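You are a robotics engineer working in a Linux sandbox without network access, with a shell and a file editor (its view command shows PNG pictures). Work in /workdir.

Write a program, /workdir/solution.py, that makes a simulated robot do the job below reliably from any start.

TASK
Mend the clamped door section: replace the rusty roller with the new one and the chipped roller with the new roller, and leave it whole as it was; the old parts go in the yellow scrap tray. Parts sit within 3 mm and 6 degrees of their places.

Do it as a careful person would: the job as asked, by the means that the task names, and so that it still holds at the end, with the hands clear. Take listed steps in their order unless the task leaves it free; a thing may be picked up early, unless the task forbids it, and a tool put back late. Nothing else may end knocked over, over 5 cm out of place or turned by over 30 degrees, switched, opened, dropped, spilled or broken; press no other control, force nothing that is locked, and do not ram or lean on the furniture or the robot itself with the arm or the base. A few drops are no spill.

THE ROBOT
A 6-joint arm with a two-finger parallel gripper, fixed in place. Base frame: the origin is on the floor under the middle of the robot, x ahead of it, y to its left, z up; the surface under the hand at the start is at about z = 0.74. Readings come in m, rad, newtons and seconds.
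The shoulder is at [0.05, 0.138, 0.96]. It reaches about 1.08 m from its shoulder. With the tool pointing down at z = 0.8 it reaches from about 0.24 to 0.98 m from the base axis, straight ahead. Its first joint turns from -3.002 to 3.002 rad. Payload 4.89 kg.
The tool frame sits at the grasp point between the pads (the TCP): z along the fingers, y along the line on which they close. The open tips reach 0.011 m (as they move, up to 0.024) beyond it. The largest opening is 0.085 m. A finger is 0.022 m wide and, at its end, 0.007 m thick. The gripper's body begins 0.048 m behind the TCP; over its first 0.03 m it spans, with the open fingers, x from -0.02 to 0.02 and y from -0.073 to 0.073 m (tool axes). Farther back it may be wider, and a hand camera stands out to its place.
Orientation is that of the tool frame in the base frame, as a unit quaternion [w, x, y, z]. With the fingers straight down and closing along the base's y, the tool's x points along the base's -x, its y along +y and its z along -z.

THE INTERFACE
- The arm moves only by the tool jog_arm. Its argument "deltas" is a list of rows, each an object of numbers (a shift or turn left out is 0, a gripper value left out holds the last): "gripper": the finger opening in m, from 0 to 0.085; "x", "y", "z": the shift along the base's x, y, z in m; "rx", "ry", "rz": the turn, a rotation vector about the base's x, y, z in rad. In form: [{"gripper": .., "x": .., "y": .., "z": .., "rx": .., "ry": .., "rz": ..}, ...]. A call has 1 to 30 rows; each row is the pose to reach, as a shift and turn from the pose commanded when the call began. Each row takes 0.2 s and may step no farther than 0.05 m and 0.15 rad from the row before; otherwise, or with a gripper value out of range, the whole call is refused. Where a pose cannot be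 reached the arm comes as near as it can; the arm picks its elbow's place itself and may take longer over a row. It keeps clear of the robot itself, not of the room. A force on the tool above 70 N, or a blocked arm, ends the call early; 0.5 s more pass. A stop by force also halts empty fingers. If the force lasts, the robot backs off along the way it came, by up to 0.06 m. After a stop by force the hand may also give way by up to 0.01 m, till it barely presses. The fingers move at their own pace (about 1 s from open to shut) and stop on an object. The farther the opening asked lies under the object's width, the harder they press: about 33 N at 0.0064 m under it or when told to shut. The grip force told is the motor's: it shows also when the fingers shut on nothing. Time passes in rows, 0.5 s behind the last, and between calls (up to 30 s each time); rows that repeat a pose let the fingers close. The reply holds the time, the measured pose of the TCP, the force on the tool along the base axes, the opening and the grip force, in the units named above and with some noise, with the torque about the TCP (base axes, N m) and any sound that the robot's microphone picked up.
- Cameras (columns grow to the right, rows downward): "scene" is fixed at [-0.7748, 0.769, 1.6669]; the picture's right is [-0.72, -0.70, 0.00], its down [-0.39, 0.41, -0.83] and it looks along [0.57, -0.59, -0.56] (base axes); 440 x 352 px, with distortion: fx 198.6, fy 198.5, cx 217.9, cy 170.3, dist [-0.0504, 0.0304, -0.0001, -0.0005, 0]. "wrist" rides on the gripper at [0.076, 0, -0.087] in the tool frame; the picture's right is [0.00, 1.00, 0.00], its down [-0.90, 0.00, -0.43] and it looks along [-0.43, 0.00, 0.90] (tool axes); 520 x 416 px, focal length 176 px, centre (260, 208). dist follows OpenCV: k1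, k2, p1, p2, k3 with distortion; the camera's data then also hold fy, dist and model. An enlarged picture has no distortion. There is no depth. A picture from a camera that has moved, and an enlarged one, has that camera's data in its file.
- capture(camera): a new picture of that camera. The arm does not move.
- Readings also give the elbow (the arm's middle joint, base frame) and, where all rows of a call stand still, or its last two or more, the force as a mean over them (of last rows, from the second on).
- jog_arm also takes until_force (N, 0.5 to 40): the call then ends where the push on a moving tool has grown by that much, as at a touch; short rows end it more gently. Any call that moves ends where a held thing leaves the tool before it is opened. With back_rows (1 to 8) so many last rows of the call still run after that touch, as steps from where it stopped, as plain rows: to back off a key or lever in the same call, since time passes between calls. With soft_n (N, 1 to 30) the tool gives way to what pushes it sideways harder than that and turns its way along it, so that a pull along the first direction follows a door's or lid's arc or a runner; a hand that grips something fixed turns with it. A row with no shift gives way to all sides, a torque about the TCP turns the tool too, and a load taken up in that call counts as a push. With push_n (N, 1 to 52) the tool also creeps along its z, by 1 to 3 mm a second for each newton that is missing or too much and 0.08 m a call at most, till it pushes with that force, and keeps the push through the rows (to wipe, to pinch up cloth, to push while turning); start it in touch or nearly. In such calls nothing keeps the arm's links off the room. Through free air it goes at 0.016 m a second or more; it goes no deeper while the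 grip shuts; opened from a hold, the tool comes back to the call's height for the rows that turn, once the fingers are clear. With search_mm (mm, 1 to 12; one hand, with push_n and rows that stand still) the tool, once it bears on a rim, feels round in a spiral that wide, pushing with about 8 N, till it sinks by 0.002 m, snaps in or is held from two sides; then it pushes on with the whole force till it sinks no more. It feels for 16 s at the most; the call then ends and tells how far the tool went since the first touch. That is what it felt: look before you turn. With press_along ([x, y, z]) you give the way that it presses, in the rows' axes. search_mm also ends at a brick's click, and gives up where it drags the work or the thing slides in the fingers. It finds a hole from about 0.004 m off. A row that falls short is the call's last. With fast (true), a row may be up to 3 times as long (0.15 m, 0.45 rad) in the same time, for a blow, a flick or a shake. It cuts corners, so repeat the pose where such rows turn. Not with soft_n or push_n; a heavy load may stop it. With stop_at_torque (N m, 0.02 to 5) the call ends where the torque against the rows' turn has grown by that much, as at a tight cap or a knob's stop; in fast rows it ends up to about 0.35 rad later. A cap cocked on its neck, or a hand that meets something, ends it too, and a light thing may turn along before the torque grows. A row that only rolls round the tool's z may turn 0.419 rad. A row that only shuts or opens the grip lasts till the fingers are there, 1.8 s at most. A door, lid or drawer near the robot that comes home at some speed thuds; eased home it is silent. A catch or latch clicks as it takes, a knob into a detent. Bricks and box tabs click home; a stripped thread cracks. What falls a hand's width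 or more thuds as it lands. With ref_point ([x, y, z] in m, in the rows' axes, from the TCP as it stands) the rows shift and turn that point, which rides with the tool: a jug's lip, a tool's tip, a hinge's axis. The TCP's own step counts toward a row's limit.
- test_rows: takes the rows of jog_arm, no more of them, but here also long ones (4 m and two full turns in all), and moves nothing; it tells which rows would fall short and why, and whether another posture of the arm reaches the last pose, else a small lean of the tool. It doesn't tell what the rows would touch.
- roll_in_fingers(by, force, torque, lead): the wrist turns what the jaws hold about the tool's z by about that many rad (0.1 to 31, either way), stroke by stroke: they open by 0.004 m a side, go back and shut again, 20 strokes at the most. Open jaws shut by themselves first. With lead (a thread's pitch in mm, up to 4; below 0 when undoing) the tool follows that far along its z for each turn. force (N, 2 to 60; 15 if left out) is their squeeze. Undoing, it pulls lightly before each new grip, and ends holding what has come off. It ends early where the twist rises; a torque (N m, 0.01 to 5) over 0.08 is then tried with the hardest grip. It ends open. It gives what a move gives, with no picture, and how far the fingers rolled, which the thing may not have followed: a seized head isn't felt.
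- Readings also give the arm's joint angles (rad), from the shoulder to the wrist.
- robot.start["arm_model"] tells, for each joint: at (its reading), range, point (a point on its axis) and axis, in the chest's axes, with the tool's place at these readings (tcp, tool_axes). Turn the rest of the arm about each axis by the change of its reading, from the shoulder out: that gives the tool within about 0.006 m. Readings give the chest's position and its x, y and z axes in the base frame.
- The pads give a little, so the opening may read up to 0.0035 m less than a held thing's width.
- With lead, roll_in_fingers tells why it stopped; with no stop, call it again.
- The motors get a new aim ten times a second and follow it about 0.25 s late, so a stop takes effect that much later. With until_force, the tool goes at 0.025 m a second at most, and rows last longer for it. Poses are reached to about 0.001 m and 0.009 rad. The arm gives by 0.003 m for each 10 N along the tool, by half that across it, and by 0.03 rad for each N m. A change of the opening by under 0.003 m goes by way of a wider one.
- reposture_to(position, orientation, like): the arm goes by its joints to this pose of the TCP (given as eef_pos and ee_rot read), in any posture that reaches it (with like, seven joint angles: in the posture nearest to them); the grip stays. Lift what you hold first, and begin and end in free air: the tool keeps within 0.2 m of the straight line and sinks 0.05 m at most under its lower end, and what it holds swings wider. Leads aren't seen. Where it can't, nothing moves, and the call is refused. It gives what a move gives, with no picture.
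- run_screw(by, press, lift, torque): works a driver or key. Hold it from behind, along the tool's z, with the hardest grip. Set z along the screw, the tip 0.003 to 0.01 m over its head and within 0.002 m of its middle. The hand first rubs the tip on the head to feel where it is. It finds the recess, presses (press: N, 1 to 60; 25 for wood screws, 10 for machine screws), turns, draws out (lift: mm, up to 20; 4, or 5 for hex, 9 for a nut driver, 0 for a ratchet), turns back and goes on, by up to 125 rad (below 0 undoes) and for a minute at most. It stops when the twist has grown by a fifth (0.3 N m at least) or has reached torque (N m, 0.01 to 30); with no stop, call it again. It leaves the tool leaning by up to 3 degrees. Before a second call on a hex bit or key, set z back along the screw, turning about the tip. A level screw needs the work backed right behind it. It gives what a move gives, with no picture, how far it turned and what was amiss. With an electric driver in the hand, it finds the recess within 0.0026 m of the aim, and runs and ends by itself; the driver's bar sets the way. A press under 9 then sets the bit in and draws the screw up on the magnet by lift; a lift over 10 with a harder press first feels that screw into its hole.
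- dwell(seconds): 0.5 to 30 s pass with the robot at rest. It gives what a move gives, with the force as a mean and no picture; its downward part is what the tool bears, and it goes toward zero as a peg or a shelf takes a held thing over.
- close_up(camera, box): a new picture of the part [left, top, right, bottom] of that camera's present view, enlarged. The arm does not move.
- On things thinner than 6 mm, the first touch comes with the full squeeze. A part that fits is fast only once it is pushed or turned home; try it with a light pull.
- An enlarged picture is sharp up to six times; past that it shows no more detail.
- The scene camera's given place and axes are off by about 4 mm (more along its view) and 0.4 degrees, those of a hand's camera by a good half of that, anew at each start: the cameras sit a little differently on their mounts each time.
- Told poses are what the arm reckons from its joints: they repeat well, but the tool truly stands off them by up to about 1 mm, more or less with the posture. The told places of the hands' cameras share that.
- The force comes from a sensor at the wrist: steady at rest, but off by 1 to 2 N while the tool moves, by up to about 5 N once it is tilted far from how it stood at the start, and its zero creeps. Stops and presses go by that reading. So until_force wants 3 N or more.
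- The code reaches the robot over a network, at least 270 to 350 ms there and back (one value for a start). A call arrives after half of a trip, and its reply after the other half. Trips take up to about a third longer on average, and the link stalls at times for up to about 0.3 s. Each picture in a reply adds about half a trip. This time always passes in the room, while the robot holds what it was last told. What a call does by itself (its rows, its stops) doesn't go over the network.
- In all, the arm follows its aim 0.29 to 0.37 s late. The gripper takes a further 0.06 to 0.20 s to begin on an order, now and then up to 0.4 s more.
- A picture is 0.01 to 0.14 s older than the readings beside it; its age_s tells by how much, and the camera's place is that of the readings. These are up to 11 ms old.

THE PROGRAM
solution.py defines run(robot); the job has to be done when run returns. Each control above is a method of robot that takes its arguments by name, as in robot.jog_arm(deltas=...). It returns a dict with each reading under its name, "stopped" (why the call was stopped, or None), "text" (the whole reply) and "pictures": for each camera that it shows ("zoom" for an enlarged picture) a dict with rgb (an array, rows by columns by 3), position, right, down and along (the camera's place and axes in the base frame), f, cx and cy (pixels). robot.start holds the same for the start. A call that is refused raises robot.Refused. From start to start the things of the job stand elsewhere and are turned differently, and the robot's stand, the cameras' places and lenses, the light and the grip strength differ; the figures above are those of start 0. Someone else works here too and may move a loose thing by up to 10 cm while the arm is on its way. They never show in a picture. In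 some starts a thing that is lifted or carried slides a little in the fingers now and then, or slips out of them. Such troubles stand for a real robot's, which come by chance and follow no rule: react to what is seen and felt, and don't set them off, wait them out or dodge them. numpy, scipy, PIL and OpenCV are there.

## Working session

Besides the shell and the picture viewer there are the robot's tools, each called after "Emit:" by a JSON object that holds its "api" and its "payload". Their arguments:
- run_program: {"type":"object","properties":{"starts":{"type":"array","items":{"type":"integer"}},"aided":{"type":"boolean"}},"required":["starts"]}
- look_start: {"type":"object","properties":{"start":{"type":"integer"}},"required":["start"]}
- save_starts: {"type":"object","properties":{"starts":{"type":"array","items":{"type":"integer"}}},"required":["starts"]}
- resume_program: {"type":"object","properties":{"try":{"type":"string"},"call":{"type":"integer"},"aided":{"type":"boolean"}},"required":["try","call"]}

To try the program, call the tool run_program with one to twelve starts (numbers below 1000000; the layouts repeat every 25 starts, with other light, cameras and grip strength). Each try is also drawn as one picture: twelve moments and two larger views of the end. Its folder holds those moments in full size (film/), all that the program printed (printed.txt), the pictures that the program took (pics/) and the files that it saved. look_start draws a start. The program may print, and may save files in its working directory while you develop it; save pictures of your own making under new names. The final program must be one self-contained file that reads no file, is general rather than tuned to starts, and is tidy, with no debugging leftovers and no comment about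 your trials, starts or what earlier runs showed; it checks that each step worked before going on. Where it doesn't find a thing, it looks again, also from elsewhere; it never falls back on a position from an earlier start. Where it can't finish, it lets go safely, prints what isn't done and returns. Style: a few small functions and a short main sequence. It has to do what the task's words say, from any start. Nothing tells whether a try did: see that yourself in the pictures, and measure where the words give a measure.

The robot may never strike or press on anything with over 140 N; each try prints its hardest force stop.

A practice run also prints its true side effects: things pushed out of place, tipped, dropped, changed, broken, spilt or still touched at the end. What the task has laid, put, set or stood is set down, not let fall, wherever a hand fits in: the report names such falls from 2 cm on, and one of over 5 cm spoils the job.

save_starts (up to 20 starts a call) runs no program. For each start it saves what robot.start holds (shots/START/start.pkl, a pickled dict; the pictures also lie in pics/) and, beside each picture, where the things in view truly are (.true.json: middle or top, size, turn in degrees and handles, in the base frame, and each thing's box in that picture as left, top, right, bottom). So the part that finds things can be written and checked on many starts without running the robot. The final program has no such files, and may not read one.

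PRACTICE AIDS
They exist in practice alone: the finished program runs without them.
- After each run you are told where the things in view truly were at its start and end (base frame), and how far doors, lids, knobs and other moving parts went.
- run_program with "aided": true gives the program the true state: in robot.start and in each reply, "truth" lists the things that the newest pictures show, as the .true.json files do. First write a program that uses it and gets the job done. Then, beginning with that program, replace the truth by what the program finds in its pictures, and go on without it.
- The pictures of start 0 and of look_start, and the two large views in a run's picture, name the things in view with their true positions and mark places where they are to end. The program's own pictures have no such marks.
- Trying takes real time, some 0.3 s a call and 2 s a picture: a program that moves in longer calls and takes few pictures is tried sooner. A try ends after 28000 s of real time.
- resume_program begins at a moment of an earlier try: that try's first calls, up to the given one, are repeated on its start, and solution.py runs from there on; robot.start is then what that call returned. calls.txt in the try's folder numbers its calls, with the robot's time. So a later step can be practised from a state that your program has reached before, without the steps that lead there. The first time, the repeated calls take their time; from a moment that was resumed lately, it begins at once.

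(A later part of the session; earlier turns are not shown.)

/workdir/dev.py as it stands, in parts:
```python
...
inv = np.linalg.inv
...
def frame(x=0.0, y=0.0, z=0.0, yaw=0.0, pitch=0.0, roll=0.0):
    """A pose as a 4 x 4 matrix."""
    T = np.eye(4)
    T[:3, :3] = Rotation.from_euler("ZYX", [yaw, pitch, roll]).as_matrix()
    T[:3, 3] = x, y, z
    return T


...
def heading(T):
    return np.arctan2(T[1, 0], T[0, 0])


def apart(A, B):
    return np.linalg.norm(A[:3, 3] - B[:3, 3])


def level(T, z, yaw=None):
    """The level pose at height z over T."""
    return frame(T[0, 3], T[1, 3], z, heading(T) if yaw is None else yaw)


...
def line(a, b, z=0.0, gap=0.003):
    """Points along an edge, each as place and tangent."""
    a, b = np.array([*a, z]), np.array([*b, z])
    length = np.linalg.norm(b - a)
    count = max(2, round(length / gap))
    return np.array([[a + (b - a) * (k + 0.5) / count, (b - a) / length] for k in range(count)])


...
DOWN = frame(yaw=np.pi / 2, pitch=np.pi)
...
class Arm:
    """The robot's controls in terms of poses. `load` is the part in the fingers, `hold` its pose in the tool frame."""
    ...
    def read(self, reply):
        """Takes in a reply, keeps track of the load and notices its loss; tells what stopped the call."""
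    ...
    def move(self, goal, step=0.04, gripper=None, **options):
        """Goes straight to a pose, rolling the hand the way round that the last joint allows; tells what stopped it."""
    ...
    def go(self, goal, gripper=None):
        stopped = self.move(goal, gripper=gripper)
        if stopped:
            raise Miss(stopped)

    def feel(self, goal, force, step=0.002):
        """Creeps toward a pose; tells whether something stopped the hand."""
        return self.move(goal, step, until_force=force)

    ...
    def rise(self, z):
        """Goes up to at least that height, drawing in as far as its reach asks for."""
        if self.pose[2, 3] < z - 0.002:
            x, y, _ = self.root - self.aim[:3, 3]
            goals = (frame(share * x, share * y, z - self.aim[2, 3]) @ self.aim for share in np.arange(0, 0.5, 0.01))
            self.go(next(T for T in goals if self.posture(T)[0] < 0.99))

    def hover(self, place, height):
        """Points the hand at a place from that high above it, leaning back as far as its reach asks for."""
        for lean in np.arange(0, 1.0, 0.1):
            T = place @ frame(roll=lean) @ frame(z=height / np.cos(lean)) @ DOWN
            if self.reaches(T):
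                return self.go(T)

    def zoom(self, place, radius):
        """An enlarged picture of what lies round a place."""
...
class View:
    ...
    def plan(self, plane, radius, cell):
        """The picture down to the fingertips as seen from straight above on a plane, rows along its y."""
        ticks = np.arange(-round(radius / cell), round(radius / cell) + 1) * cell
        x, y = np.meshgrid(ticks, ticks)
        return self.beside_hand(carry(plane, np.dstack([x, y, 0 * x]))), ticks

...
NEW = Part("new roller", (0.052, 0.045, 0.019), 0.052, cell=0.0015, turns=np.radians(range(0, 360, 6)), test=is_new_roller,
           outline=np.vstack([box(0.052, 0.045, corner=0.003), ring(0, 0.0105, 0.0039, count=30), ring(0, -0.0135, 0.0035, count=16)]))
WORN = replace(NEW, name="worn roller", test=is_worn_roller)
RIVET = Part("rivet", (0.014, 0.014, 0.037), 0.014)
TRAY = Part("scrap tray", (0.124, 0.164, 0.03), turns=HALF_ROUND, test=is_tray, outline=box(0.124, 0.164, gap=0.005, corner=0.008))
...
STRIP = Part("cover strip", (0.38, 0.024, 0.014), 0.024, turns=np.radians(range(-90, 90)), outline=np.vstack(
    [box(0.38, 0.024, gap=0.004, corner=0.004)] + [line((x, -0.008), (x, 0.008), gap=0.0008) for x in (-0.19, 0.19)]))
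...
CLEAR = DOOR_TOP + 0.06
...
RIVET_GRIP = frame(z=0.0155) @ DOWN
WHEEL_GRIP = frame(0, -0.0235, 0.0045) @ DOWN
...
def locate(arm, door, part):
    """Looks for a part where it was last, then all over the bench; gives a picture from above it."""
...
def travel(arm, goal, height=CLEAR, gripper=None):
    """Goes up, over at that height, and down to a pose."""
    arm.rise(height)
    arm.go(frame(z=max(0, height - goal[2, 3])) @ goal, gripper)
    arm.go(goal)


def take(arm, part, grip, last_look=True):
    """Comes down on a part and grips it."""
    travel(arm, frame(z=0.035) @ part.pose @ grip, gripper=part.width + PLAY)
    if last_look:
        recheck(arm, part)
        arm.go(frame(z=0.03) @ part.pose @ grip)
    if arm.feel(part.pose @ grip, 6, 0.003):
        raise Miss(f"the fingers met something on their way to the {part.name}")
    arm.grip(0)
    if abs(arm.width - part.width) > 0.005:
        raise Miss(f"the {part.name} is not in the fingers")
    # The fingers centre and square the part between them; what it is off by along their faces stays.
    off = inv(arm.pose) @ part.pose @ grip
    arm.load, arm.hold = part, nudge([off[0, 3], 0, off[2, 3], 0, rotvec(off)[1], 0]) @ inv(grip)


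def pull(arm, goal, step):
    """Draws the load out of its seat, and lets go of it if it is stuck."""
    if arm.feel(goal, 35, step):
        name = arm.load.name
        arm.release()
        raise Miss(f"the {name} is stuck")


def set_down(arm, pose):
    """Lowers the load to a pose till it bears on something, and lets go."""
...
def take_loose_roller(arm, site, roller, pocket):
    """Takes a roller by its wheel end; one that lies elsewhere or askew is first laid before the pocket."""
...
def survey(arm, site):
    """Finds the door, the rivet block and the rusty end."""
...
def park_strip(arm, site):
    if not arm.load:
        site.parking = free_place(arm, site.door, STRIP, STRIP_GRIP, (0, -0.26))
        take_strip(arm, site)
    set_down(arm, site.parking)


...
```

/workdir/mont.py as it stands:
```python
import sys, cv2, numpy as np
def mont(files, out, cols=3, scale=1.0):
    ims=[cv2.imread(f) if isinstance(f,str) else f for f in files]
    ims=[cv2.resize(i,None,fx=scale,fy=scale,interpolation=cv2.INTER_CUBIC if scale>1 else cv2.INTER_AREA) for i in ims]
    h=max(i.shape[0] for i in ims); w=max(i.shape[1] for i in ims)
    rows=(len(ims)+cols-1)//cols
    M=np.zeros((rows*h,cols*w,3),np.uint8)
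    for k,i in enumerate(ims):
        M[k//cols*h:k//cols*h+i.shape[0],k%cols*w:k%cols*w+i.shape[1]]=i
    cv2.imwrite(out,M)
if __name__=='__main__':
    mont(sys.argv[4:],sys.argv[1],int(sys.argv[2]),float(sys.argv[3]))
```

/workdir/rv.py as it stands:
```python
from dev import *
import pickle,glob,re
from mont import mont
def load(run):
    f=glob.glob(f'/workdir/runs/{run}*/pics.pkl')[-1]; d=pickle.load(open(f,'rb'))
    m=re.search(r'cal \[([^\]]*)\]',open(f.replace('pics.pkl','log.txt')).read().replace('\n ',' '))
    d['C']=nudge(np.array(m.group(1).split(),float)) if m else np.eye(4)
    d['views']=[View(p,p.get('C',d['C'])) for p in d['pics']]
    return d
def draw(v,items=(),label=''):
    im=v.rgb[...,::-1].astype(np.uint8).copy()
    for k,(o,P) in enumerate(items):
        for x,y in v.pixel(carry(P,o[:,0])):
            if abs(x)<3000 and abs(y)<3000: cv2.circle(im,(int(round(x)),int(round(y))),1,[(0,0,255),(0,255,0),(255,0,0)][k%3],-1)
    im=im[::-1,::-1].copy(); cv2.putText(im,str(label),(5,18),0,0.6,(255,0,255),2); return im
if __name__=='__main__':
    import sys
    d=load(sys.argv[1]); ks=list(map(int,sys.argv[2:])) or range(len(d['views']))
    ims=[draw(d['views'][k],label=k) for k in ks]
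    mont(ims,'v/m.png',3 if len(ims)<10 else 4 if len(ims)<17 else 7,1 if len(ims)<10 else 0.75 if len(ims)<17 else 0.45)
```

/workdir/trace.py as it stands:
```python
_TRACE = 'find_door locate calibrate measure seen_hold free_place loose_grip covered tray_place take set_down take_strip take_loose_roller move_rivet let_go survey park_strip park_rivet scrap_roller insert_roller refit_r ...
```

View /workdir/runs/020_start144/film.png

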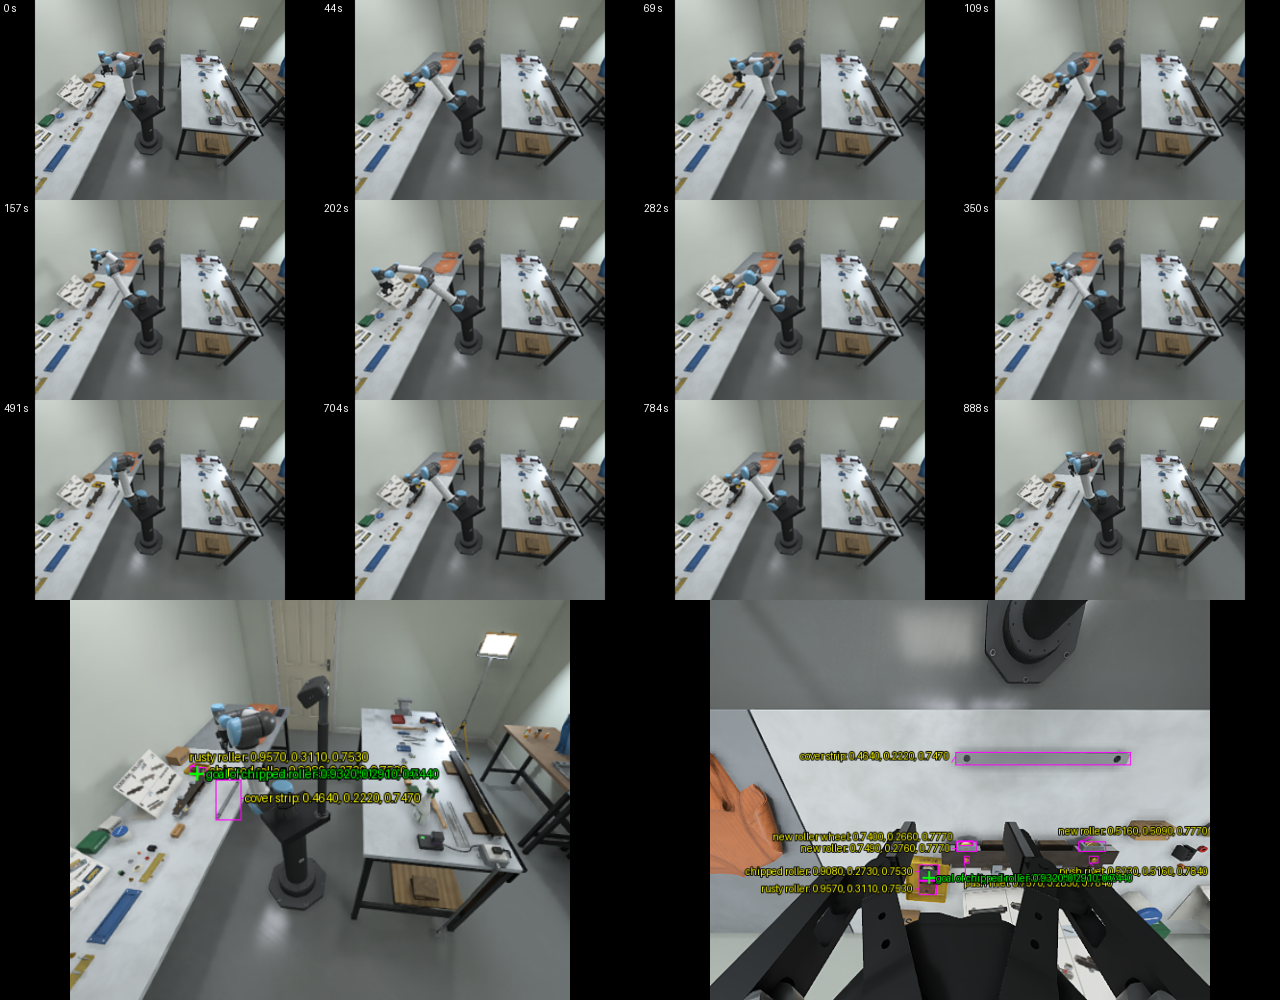

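```bash
cd /workdir && for f in runs/01[6-9]*/log.txt runs/020*/log.txt; do grep -B1 -E "left the tool" $f | sed "s|^ *|${f:5:12} |" | cut -c1-130; done; grep -n "fingers met something" -B42 runs/020_start160/log.txt | head -48 | cut -c1-170
```

```text
016_start0/l > set_down (0.1500 -0.1300 0.7623 y90.0) 0.0660
016_start0/l #194 t401 jog 4 (-0.2127 -0.0874 0.8467 y-136.8) lean0 F(-0.1 0.3 0.0) w0.0000 stopped in row 4: the held thing left 
016_start0/l ! set_down Miss('stopped in row 4: the held thing left the tool; the commanded pose is now the measured one')
016_start0/l ! stage_roller Miss('stopped in row 4: the held thing left the tool; the commanded pose is now the measured one')
016_start0/l --
016_start0/l raise Miss(stopped)
016_start0/l <run_path>.Miss: stopped in row 4: the held thing left the tool; the commanded pose is now the measured one
016_start135 > set_down (-0.2618 -0.1711 0.7657 y44.2) 0.0660
016_start135 #85 t177 jog 4 (-0.3477 0.0977 0.8467 y149.8) lean34 F(1.6 0.3 -0.8) w0.0000 stopped in row 4: the held thing left th
016_start135 ! set_down Miss('stopped in row 4: the held thing left the tool; the commanded pose is now the measured one')
016_start135 ! stage_roller Miss('stopped in row 4: the held thing left the tool; the commanded pose is now the measured one')
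016_start135 --
016_start135 raise Miss(stopped)
016_start135 <run_path>.Miss: stopped in row 4: the held thing left the tool; the commanded pose is now the measured one
017_start120 #83 t179 jog 4 (-0.1846 0.0800 0.8519 y12.2) lean0 F(0.1 0.3 -1.2) w0.0540  
017_start120 #84 t182 jog 7 (-0.1239 -0.1137 0.8524 y44.3) lean1 F(0.5 0.2 -0.3) w0.0000 stopped in row 7: the held thing left the
020_start141 #53 t123 jog 16 until_force=35 (-0.1648 -0.0789 0.7914 y-0.3) lean0 F(0.0 -0.1 -0.5) w0.0521  
020_start141 #54 t126 jog 3 (-0.1651 -0.0794 0.8526 y-0.3) lean0 F(-0.1 0.1 -1.1) w0.0000 stopped in row 3: the held thing left th
020_start144 #26 t54 jog 2 (0.0001 0.0004 0.8520 y90.0) lean0 F(-0.3 -0.6 -0.9) w0.0241  
020_start144 #27 t56 jog 7 (0.0002 -0.2292 0.8517 y90.0) lean1 F(-0.7 -0.8 -0.2) w0.0000 stopped in row 7: the held thing left the
307-    #169 t338 jog 22 until_force=3 (0.3598 -0.0654 0.7679 y4.1) lean0 F(0.2 -0.2 0.2) w0.0520 stopped in row 19: the force on the tool changed 
308-    #170 t340 jog 3 (0.3598 -0.0654 0.7680 y4.1) lean0 F(0.2 -0.4 0.0) w0.0663  
309-    #171 t342 jog 4 (0.3597 -0.0658 0.8518 y4.1) lean0 F(0.1 -0.3 -0.6) w0.0663  
310-  > locate (-0.0000 0.0000 0.7920 y0.0) scrap tray(0.3551 -0.0109 0.7700 y4.5)
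311-    #172 t343 jog 3 (0.3596 -0.0661 0.8925 y4.1) lean0 F(0.1 -0.6 -0.5) w0.0663  
312-    #173 t345 jog 5 (0.3544 -0.0112 1.0403 y-0.0) lean0 F(0.1 -1.1 0.3) w0.0663  
313-    #174 pic36
314-    < best_fit [(0.3551 -0.0104 0.7700 y4.5) 0.9989]
315-    < best_fit [(0.2082 0.0356 0.7700 y88.5) 0.4979]
316-    < best_fit [(0.2279 -0.0374 0.7700 y7.3) 0.5073]
317-    < best_fit [(0.5098 -0.0204 0.7700 y-89.1) 0.4413]
318-  < locate scrap tray(0.3551 -0.0104 0.7700 y4.5)
319-  < covered 0.9861
320-> insert_roller
321-  > take_loose_roller new roller(-0.2500 0.1000 0.7920 y0.0) (0.1650 -0.0105 0.7870 y0.0)
322-    > locate (-0.0000 0.0000 0.7920 y0.0) new roller(-0.2500 0.1000 0.7920 y0.0)
323-      #175 t350 jog 17 (-0.2504 0.0433 1.0393 y0.1) lean11 F(0.8 -0.8 -0.8) w0.0663  
324-      #176 pic37
325-      < best_fit [(-0.1453 0.0775 0.7590 y168.3) 0.9968]
326-      < best_fit [(-0.0930 0.0678 0.7590 y75.0) 0.7312]
327-      < best_fit [(-0.4666 0.0210 0.7590 y4.6) 0.7151]
328-      < best_fit [(-0.1453 0.0080 0.7590 y88.0) 0.6212]
329-      #177 t354 jog 4 (-0.1448 0.0491 1.0398 y0.3) lean6 F(-0.1 -0.8 0.2) w0.0663  
330-      #178 pic38
331-      < best_fit [(-0.1452 0.0776 0.7590 y168.3) 0.9968]
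332-      < best_fit [(0.0683 0.0703 0.7590 y91.3) 0.7160]
333-      < best_fit [(-0.0637 0.0580 0.7590 y88.7) 0.7509]
334-      < best_fit [(-0.2156 0.0065 0.7590 y88.7) 0.7224]
335-    < locate new roller(-0.1452 0.0776 0.7590 y168.3)
336-    < loose_grip rel[-0.     -0.0233  0.0047]lean9
337-    > free_place (-0.0000 0.0000 0.7920 y0.0) new roller(-0.1452 0.0776 0.7590 y168.3) rel[-0.     -0.0233  0.0047]lean9 [0.1650 -0.1200] [0 -0.8000 0.8000 -1.6000 1.
338-      #179 t358 jog 10 (0.0824 -0.1801 1.0388 y0.2) lean0 F(-0.2 -0.5 -0.1) w0.0663  
339-      #180 pic39
340-    < free_place (0.1800 -0.1100 0.7590 y-0.0)
341-    #181 t363 jog 11 (-0.1406 0.1003 0.9240 y-11.5) lean8 F(-0.0 -1.0 -1.1) w0.0663  
342-    > take new roller(-0.1452 0.0776 0.7590 y168.3) rel[-0.     -0.0233  0.0047]lean9
343-      #182 t364 jog 3 (-0.1405 0.1005 0.8519 y-11.5) lean8 F(0.3 -0.7 -0.1) w0.0663  
344-      #183 t366 jog 3 (-0.1405 0.1004 0.7985 y-11.5) lean9 F(-0.1 -0.6 -0.3) w0.0663  
345-      #184 pic40 new rol(-0.1466 0.0779 0.7490 y167.9)t0
346-      < fit [(-0.1463 0.0782 0.7590 y168.2) 0.9670]
347-      #185 t367 jog 2 (-0.1415 0.1008 0.7944 y-12.0) lean8 F(-0.1 -1.0 0.2) w0.0663  
348-      #186 t371 jog 12 until_force=6 (-0.1414 0.1013 0.7674 y-11.9) lean8 F(-0.0 -0.1 0.3) w0.0663 stopped in row 12: the force on the tool changed 
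349:    ! take Miss('the fingers met something on their way to the new roller')
350:  ! take_loose_roller Miss('the fingers met something on their way to the new roller')
351:! insert_roller Miss('the fingers met something on their way to the new roller')
352-#187 t372 jog 3 (-0.1414 0.1013 0.7675 y-11.9) lean8 F(0.1 -0.6 0.2) w0.0803  
353-#188 t374 jog 4 (-0.1416 0.1016 0.8527 y-11.9) lean9 F(-0.3 -1.0 -0.8) w0.0803  
354-> insert_roller
```

```bash
cd /workdir && cat > t20.py <<'E'
from rv import *
d=load('020_start160'); D=d['D']
ims=[]
for k in (38,40):
    v=d['views'][k]; ims.append(draw(v,[],k))
for z in (0.74,0.765):
    im,_=d['views'][38].plan(D@frame(-0.13,0.07,z),0.07,0.0003); im=np.nan_to_num(im)[::-1,:,::-1].astype(np.uint8).copy()
    for x in np.arange(-0.19,-0.06,0.01): cv2.line(im,(int(233+(x+0.13)/0.0003),0),(int(233+(x+0.13)/0.0003),8),(0,0,255),1)
    for y in np.arange(0.01,0.14,0.01): cv2.line(im,(0,int(233-(y-0.07)/0.0003)),(8,int(233-(y-0.07)/0.0003)),(0,0,255),1)
    ims.append(cv2.resize(im,(416,416)))
    ims[-1]=np.pad(ims[-1],((0,0),(0,104),(0,0)))
mont(ims,'v/m.png',2,1.2)
E
python3 t20.py
```

```text
(no output)
```

View /workdir/v/m.png

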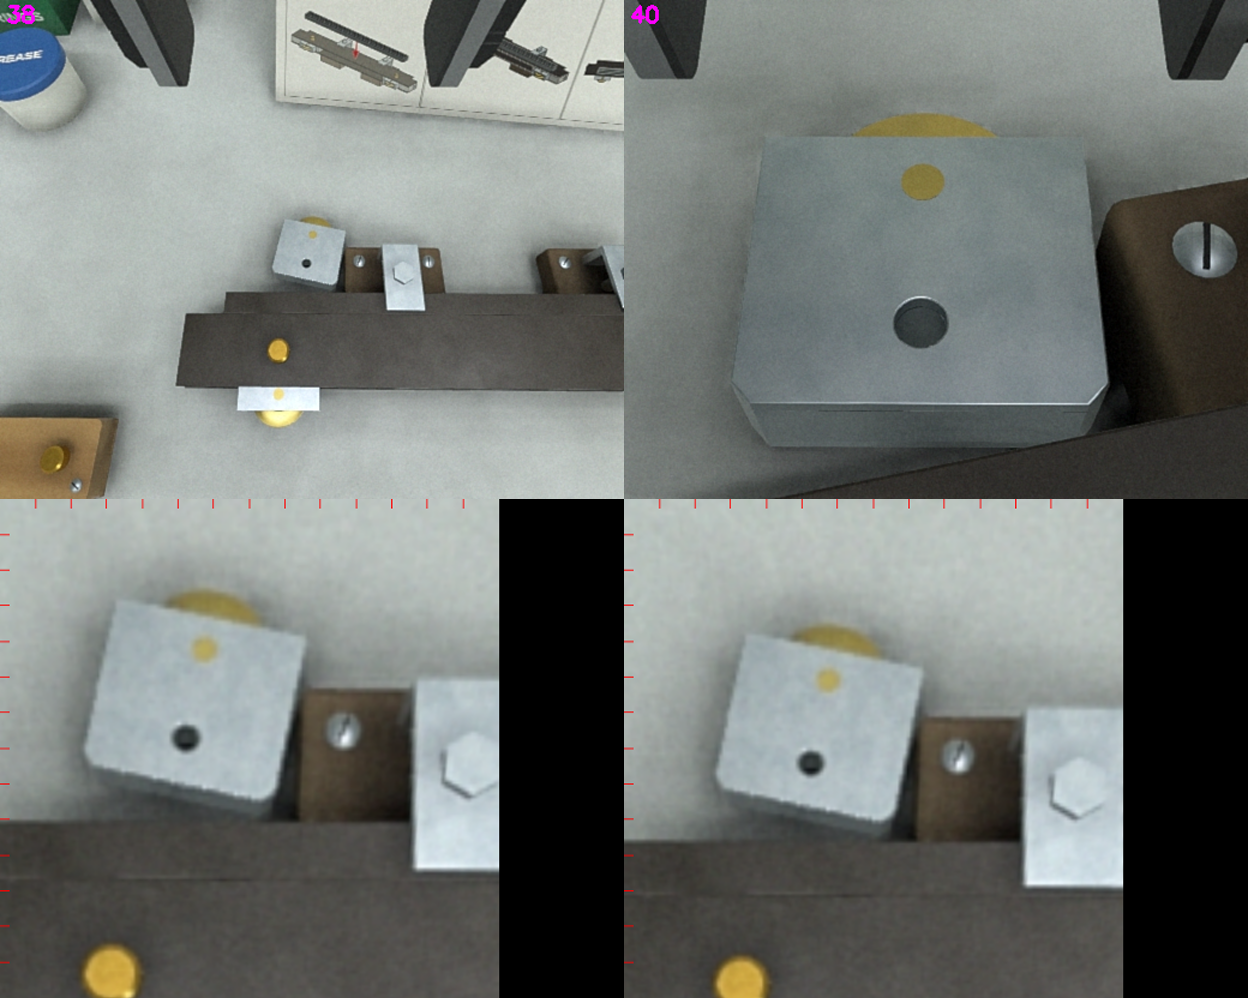

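```bash
cd /workdir && cat ex.py | head -60; ls runs/018_start123; head -40 runs/020_start144/calls.txt | cut -c1-120
```

```text
def run(robot):
    import pickle
    a = Arm(robot)
    print(a.root, a.offset, a.span, a.wrist, a.hand)
    out = {}
    p = a.pose[:3, 3]; az = np.arctan2(p[1], p[0])
    a.move(frame(yaw=az - np.pi / 2) @ frame(0, 0.5, 1.15, roll=0.3) @ DOWN, gripper=0.085)
    r = robot.capture(camera='wrist'); out['sweep'] = r['pictures']['wrist']
    T = robot.start['truth'] + r['truth']
    st = [t for t in T if t['name'] == 'cover strip'][0]
    D = frame(*st['centre'][:2], 0, np.radians(st['yaw']))
    out['tiles'] = []
    for u, v in ((0.33, -0.18), (0.33, 0.12), (0, 0.12), (-0.33, 0.12), (-0.33, -0.18), (0, -0.18)):
        P = D @ frame(u, v, 0.75)
        a.hover(P, 0.28); out['tiles'].append(a.zoom(P[:3, 3], 0.17))
        print(u, v, a.reply['joint angles'], a.posture(a.pose), a.reply['stopped'])
    r = robot.capture(camera='wrist'); out['truth'] = T + r['truth']
    out['block'] = []
    for yaw, du, h in ((0, 0, 0.1), (1.5, 0, 0.1), (-1.5, 0, 0.06)):
        P = D @ frame(-0.325 + du, -0.06, 0.77, yaw)
        a.hover(P, h); out['block'].append(a.zoom(P[:3, 3], 0.05))
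        print(a.reply['joint angles'], a.posture(a.pose), a.reply['stopped'])
    a.move(frame(z=0.08) @ a.pose)
    out['rollers'] = []
    seen = []
    for t in out['truth']:
        if t['name'] == 'new roller' and t['centre'] not in seen:
            seen.append(t['centre'])
            P = frame(*t['centre'][:2], 0.759, np.radians(st['yaw']))
            a.hover(P, 0.16); out['rollers'].append((t, a.zoom(P[:3, 3], 0.06)))
    out['ends'] = []
    for u in (-0.18, 0.18):
        P = D @ frame(u, 0, 0.806)
        a.hover(P, 0.09); out['ends'].append(a.zoom(P[:3, 3], 0.06))
    out['mount'] = a.mount; out['D'] = D
    pickle.dump(out, open('data.pkl', 'wb'))
calls.txt
film
film.png
printed.txt
solution.py
1 2.5 s jog_arm
2 2.8 s close_up
3 5.9 s jog_arm
4 6.3 s close_up
5 9.5 s jog_arm
6 9.8 s close_up
7 12.6 s jog_arm
8 13.1 s close_up
9 16.8 s jog_arm
10 17.1 s close_up
11 22.8 s jog_arm
12 24.4 s jog_arm
13 24.8 s close_up
14 26.5 s jog_arm
15 30.7 s jog_arm
16 31.2 s close_up
17 34.3 s jog_arm
18 34.6 s close_up
19 38.0 s jog_arm
20 38.4 s close_up
21 42.5 s jog_arm
22 44.0 s jog_arm
23 47.5 s jog_arm
24 49.5 s jog_arm
25 52.1 s jog_arm
26 53.6 s jog_arm
27 56.0 s jog_arm
28 58.0 s jog_arm
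29 59.6 s jog_arm
30 63.5 s jog_arm
31 63.8 s close_up
32 65.8 s jog_arm
33 66.1 s close_up
34 69.0 s jog_arm
35 69.4 s close_up
36 72.9 s jog_arm
37 73.2 s close_up
38 76.5 s jog_arm
39 76.9 s close_up
40 79.5 s jog_arm
```

```bash
cd /workdir && python3 - <<'E'
def rep(a,b):
    global s
    assert s.count(a)==1,(s.count(a),a)
    s=s.replace(a,b)
s=open('job.py').read()
rep('''    if arm.feel(part.pose @ grip, 6, 0.003):
        raise''','''    arm.feel(part.pose @ grip, 6, 0.003)
    if apart(arm.pose, part.pose @ grip) > 0.006:
        raise''')
open('job.py','w').write(s)
s=open('base.py').read()
rep('''        stopped = self.move(goal, gripper=gripper)
''','''        stopped = self.move(goal, 0.02 if self.load else 0.04, gripper)
''')
open('base.py','w').write(s)
E
cat > mkx.sh <<'E'
#!/bin/bash
cd /workdir
cat base.py vis.py job.py > dev.py
cat dev.py trace.py $1 log.py > solution.py
python3 -c "import ast;ast.parse(open('solution.py').read())"
E
chmod +x mkx.sh
cat > x1.py <<'E'

def setup(robot):
    arm = Arm(robot)
    ends = [SimpleNamespace(worn=replace(WORN, name=f"{flaw} roller"), new=replace(NEW)) for flaw in ("rusty", "chipped")]
    site = SimpleNamespace(ends=ends, strip=replace(STRIP), tray=replace(TRAY))
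    survey(arm, site)
    return arm, site

def drop(arm, shift, rows=5):
    """Opens the fingers while moving."""
    d = [dict(zip('xyz', map(float, np.array(shift) * (k + 1)))) for k in range(rows)]
    d[0]['gripper'] = min(0.085, arm.width + 0.03)
    arm.load = None
    arm.read(arm.robot.jog_arm(deltas=d)); arm.aim = arm.pose

def run(robot):
    arm, site = setup(robot); D = site.door
    park_strip(arm, site)
    for end, x in zip(site.ends, (-0.2, 0.1)):
        take(arm, replace(RIVET, pose=end.rivet_seat), RIVET_GRIP, last_look=False)
        pull(arm, frame(z=0.03) @ arm.aim, 0.004)
        travel(arm, level(D @ frame(x, -0.11), CLEAR + 0.015) @ DOWN, CLEAR + 0.015)
        drop(arm, -0.02 * D[:3, 0])
        P = level(D @ frame(x - 0.03, -0.11), 0.747)
        arm.rise(CLEAR + 0.04); arm.hover(P, 0.29); arm.zoom(P, 0.2)
        t = min((t for t in arm.robot.capture(camera='wrist')['truth'] if t['name'] == 'push rivet'), key=lambda t: np.linalg.norm(t['centre'] - P[:3, 3]))
        print(t)
        P = frame(*t['centre'], heading(D)); arm.hover(P, 0.08); arm.zoom(P, 0.04)
    end = site.ends[0]; roller = end.worn
    take(arm, roller, WHEEL_GRIP, last_look=False)
    pull(arm, end.pocket @ frame(y=-0.045) @ inv(arm.hold), 0.003)
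    set_down(arm, level(D @ frame(0.0, -0.12), 0.759))
    for roller in (end.worn, end.new):
        if roller is end.new:
            take_loose_roller(arm, site, roller, end.pocket); set_down(arm, level(D @ frame(-0.1, -0.12), 0.759))
        locate(arm, D, roller)
        grip = frame(0, -0.012, -0.007, roll=0.75) @ frame(z=0.019) @ DOWN
        take(arm, roller, grip, last_look=False)
        arm.rise(CLEAR)
        goal = level(roller.pose, 0.74 + 0.0225) @ frame(roll=-np.pi / 2)
        set_down(arm, goal)
        arm.go(frame(z=0.1) @ arm.aim)
        P = level(goal @ frame(z=-0.0095), 0.765, heading(D))
        arm.go(P @ frame(roll=0.3) @ frame(z=0.1) @ DOWN); arm.zoom(P, 0.05)
        arm.go(P @ frame(roll=-0.7) @ frame(z=0.12) @ DOWN); arm.zoom(P, 0.05)
        arm.rise(CLEAR + 0.04)
E
./mkx.sh x1.py
```

```text
(no output)
```

Emit:
{"api": "run_program", "payload": {"starts": [141], "aided": true}}

```text
start 141: the program ran to its end; ended at 323 s after 152 calls; force stops 0; side effects: none; picture: runs/021_start141/film.png
truly, at the start (base frame, m): new roller middle [0.322, 0.693, 0.749], turned -110.0 degrees; new roller middle [0.501, 0.688, 0.749], turned -91.0 degrees; cover strip middle [0.569, 0.4, 0.799], turned -45.0 degrees; rusty roller middle [0.445, 0.509, 0.777], turned -45.0 degrees; chipped roller middle [0.678, 0.275, 0.777], turned -45.0 degrees; yellow scrap tray top [0.889, 0.198, 0.744], turned -25.0 degrees; rusty roller wheel middle [0.436, 0.499, 0.777], turned to 0.0 degrees (shut 0.0, open 360.0); new roller wheel middle [0.31, 0.698, 0.749], turned to 0.0 degrees (shut 0.0, open 360.0); end block middle [0.255, 0.743, 0.752], turned -42.0 degrees; side plate middle [0.121, 0.764, 0.751], turned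 -45.0 degrees; plate rest middle [0.121, 0.764, 0.745], turned -45.0 degrees
truly, at the end (base frame, m): new roller middle [0.322, 0.693, 0.749], turned -110.0 degrees; new roller middle [0.408, 0.38, 0.763], turned -44.0 degrees; push rivet middle [0.272, 0.486, 0.746], turned -90.0 degrees; push rivet middle [0.56, 0.253, 0.758], turned -45.0 degrees; cover strip middle [0.406, 0.237, 0.747], turned -45.0 degrees; rusty roller middle [0.477, 0.308, 0.763], turned -45.0 degrees; chipped roller middle [0.678, 0.275, 0.777], turned -45.0 degrees; yellow scrap tray top [0.889, 0.198, 0.744], turned -25.0 degrees; new roller wheel middle [0.408, 0.38, 0.776], turned to -2.8 degrees (shut 0.0, open 360.0); rusty roller wheel middle [0.477, 0.308, 0.776], turned to 0.0 degrees (shut 0.0, open 360.0); chipped roller wheel middle [0.669, 0.266, 0.777], turned to 0.0 degrees (shut 0.0, open 360.0); new roller wheel middle [0.31, 0.698, 0.749], turned to 0.0 degrees (shut 0.0, open 360.0); end block middle [0.255, 0.743, 0.752], turned -42.0 degrees; leaflet middle [0.812, 0.642, 0.875], turned -44.0 degrees
truly, parts that move: rusty roller wheel turns from 0 (shut) to 360 (open) degrees: 0 at the start, 0 to 0 on the way, 0 at the end; new roller wheel turns from 0 (shut) to 360 (open) degrees: 0 at the start, -2.8 to 0 on the way, -2.8 at the end; chipped roller wheel turns from 0 (shut) to 360 (open) degrees: 0 at the start, 0 to 0 on the way, 0 at the end; new roller wheel turns from 0 (shut) to 360 (open) degrees: 0 at the start, 0 to 0 on the way, 0 at the end; new roller wheel turns from 0 (shut) to 360 (open) degrees: 0 at the start, 0 to 0 on the way, 0 at the end; new roller wheel turns from 0 (shut) to 360 (open) degrees: -2.8 at the start, -2.8 to -2.8 on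 the way, -2.8 at the end; new roller wheel turns from 0 (shut) to 360 (open) degrees: -2.8 at the start, -2.8 to -2.8 on the way, -2.8 at the end
{'name': 'push rivet', 'centre': [0.272, 0.486, 0.746], 'size': [0.014, 0.014, 0.037], 'yaw': -90.0, 'tilt': 81, 'foot_top_z': [0.733, 0.758]}
{'name': 'push rivet', 'centre': [0.56, 0.253, 0.758], 'size': [0.014, 0.014, 0.037], 'yaw': -45.0, 'tilt': 0, 'foot_top_z': [0.74, 0.777]}
```

```bash
cd /workdir && grep -n "pic" runs/021_start141/log.txt | cut -c1-150 | tail -32; python3 - <<'E'
from rv import *
d=load('021_start141'); print(len(d['pics']))
ks=[k for k,p in enumerate(d['pics']) if k>9 and not p['load'] and p['f']>300]
print(ks,[round(d['pics'][k]['f']) for k in ks])
E
```

```text
6:    #4 pic1
11:    #6 pic2
19:    #8 pic3
22:    #10 pic4
26:    #13 pic5
33:    #16 pic6
35:    #18 pic7
44:    #20 pic8
57:    #29 pic9 cover s(-0.0005 -0.2297 0.7630 y-0.0)t0
74:#44 pic10
75:#45 pic11
77:#47 pic12 push ri(-0.2713 -0.1482 0.7460 y-45.0)t81
91:#60 pic13
92:#61 pic14
94:#63 pic15 push ri(0.0972 -0.1095 0.7580 y-0.0)t0
106:  #73 pic16 cover s(-0.0005 -0.2297 0.7470 y-0.0)t0 rusty r(0.0003 -0.1186 0.7750 y-0.0)t0
114:  #79 pic17
129:  #87 pic18 rusty r(0.0003 -0.1285 0.7870 y-0.0)t90
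136:#93 pic19
138:#95 pic20
143:    #98 pic21
149:    #100 pic22
158:    #102 pic23
164:    #106 pic24 new rol(-0.2520 0.1565 0.7490 y-46.0)t0
173:    #113 pic25 new rol(-0.1503 -0.1094 0.7750 y-0.0)t0
181:    #119 pic26
190:    #122 pic27 new rol(-0.1503 -0.1094 0.7490 y-0.0)t0
199:  #129 pic28 new rol(-0.1001 -0.1186 0.7750 y-0.0)t0
207:  #135 pic29
222:  #143 pic30 new rol(-0.0994 -0.1278 0.7860 y1.0)t90
229:#149 pic31
231:#151 pic32
33
[10, 12, 13, 15, 17, 19, 20, 21, 22, 24, 26, 27, 29, 31, 32] [388, 961, 388, 948, 380, 839, 913, 380, 380, 837, 380, 895, 380, 837, 913]
```

```bash
cd /workdir && python3 rv.py 021_start141 10 12 13 15 19 20 31 32 29
```

```text
(no output)
```

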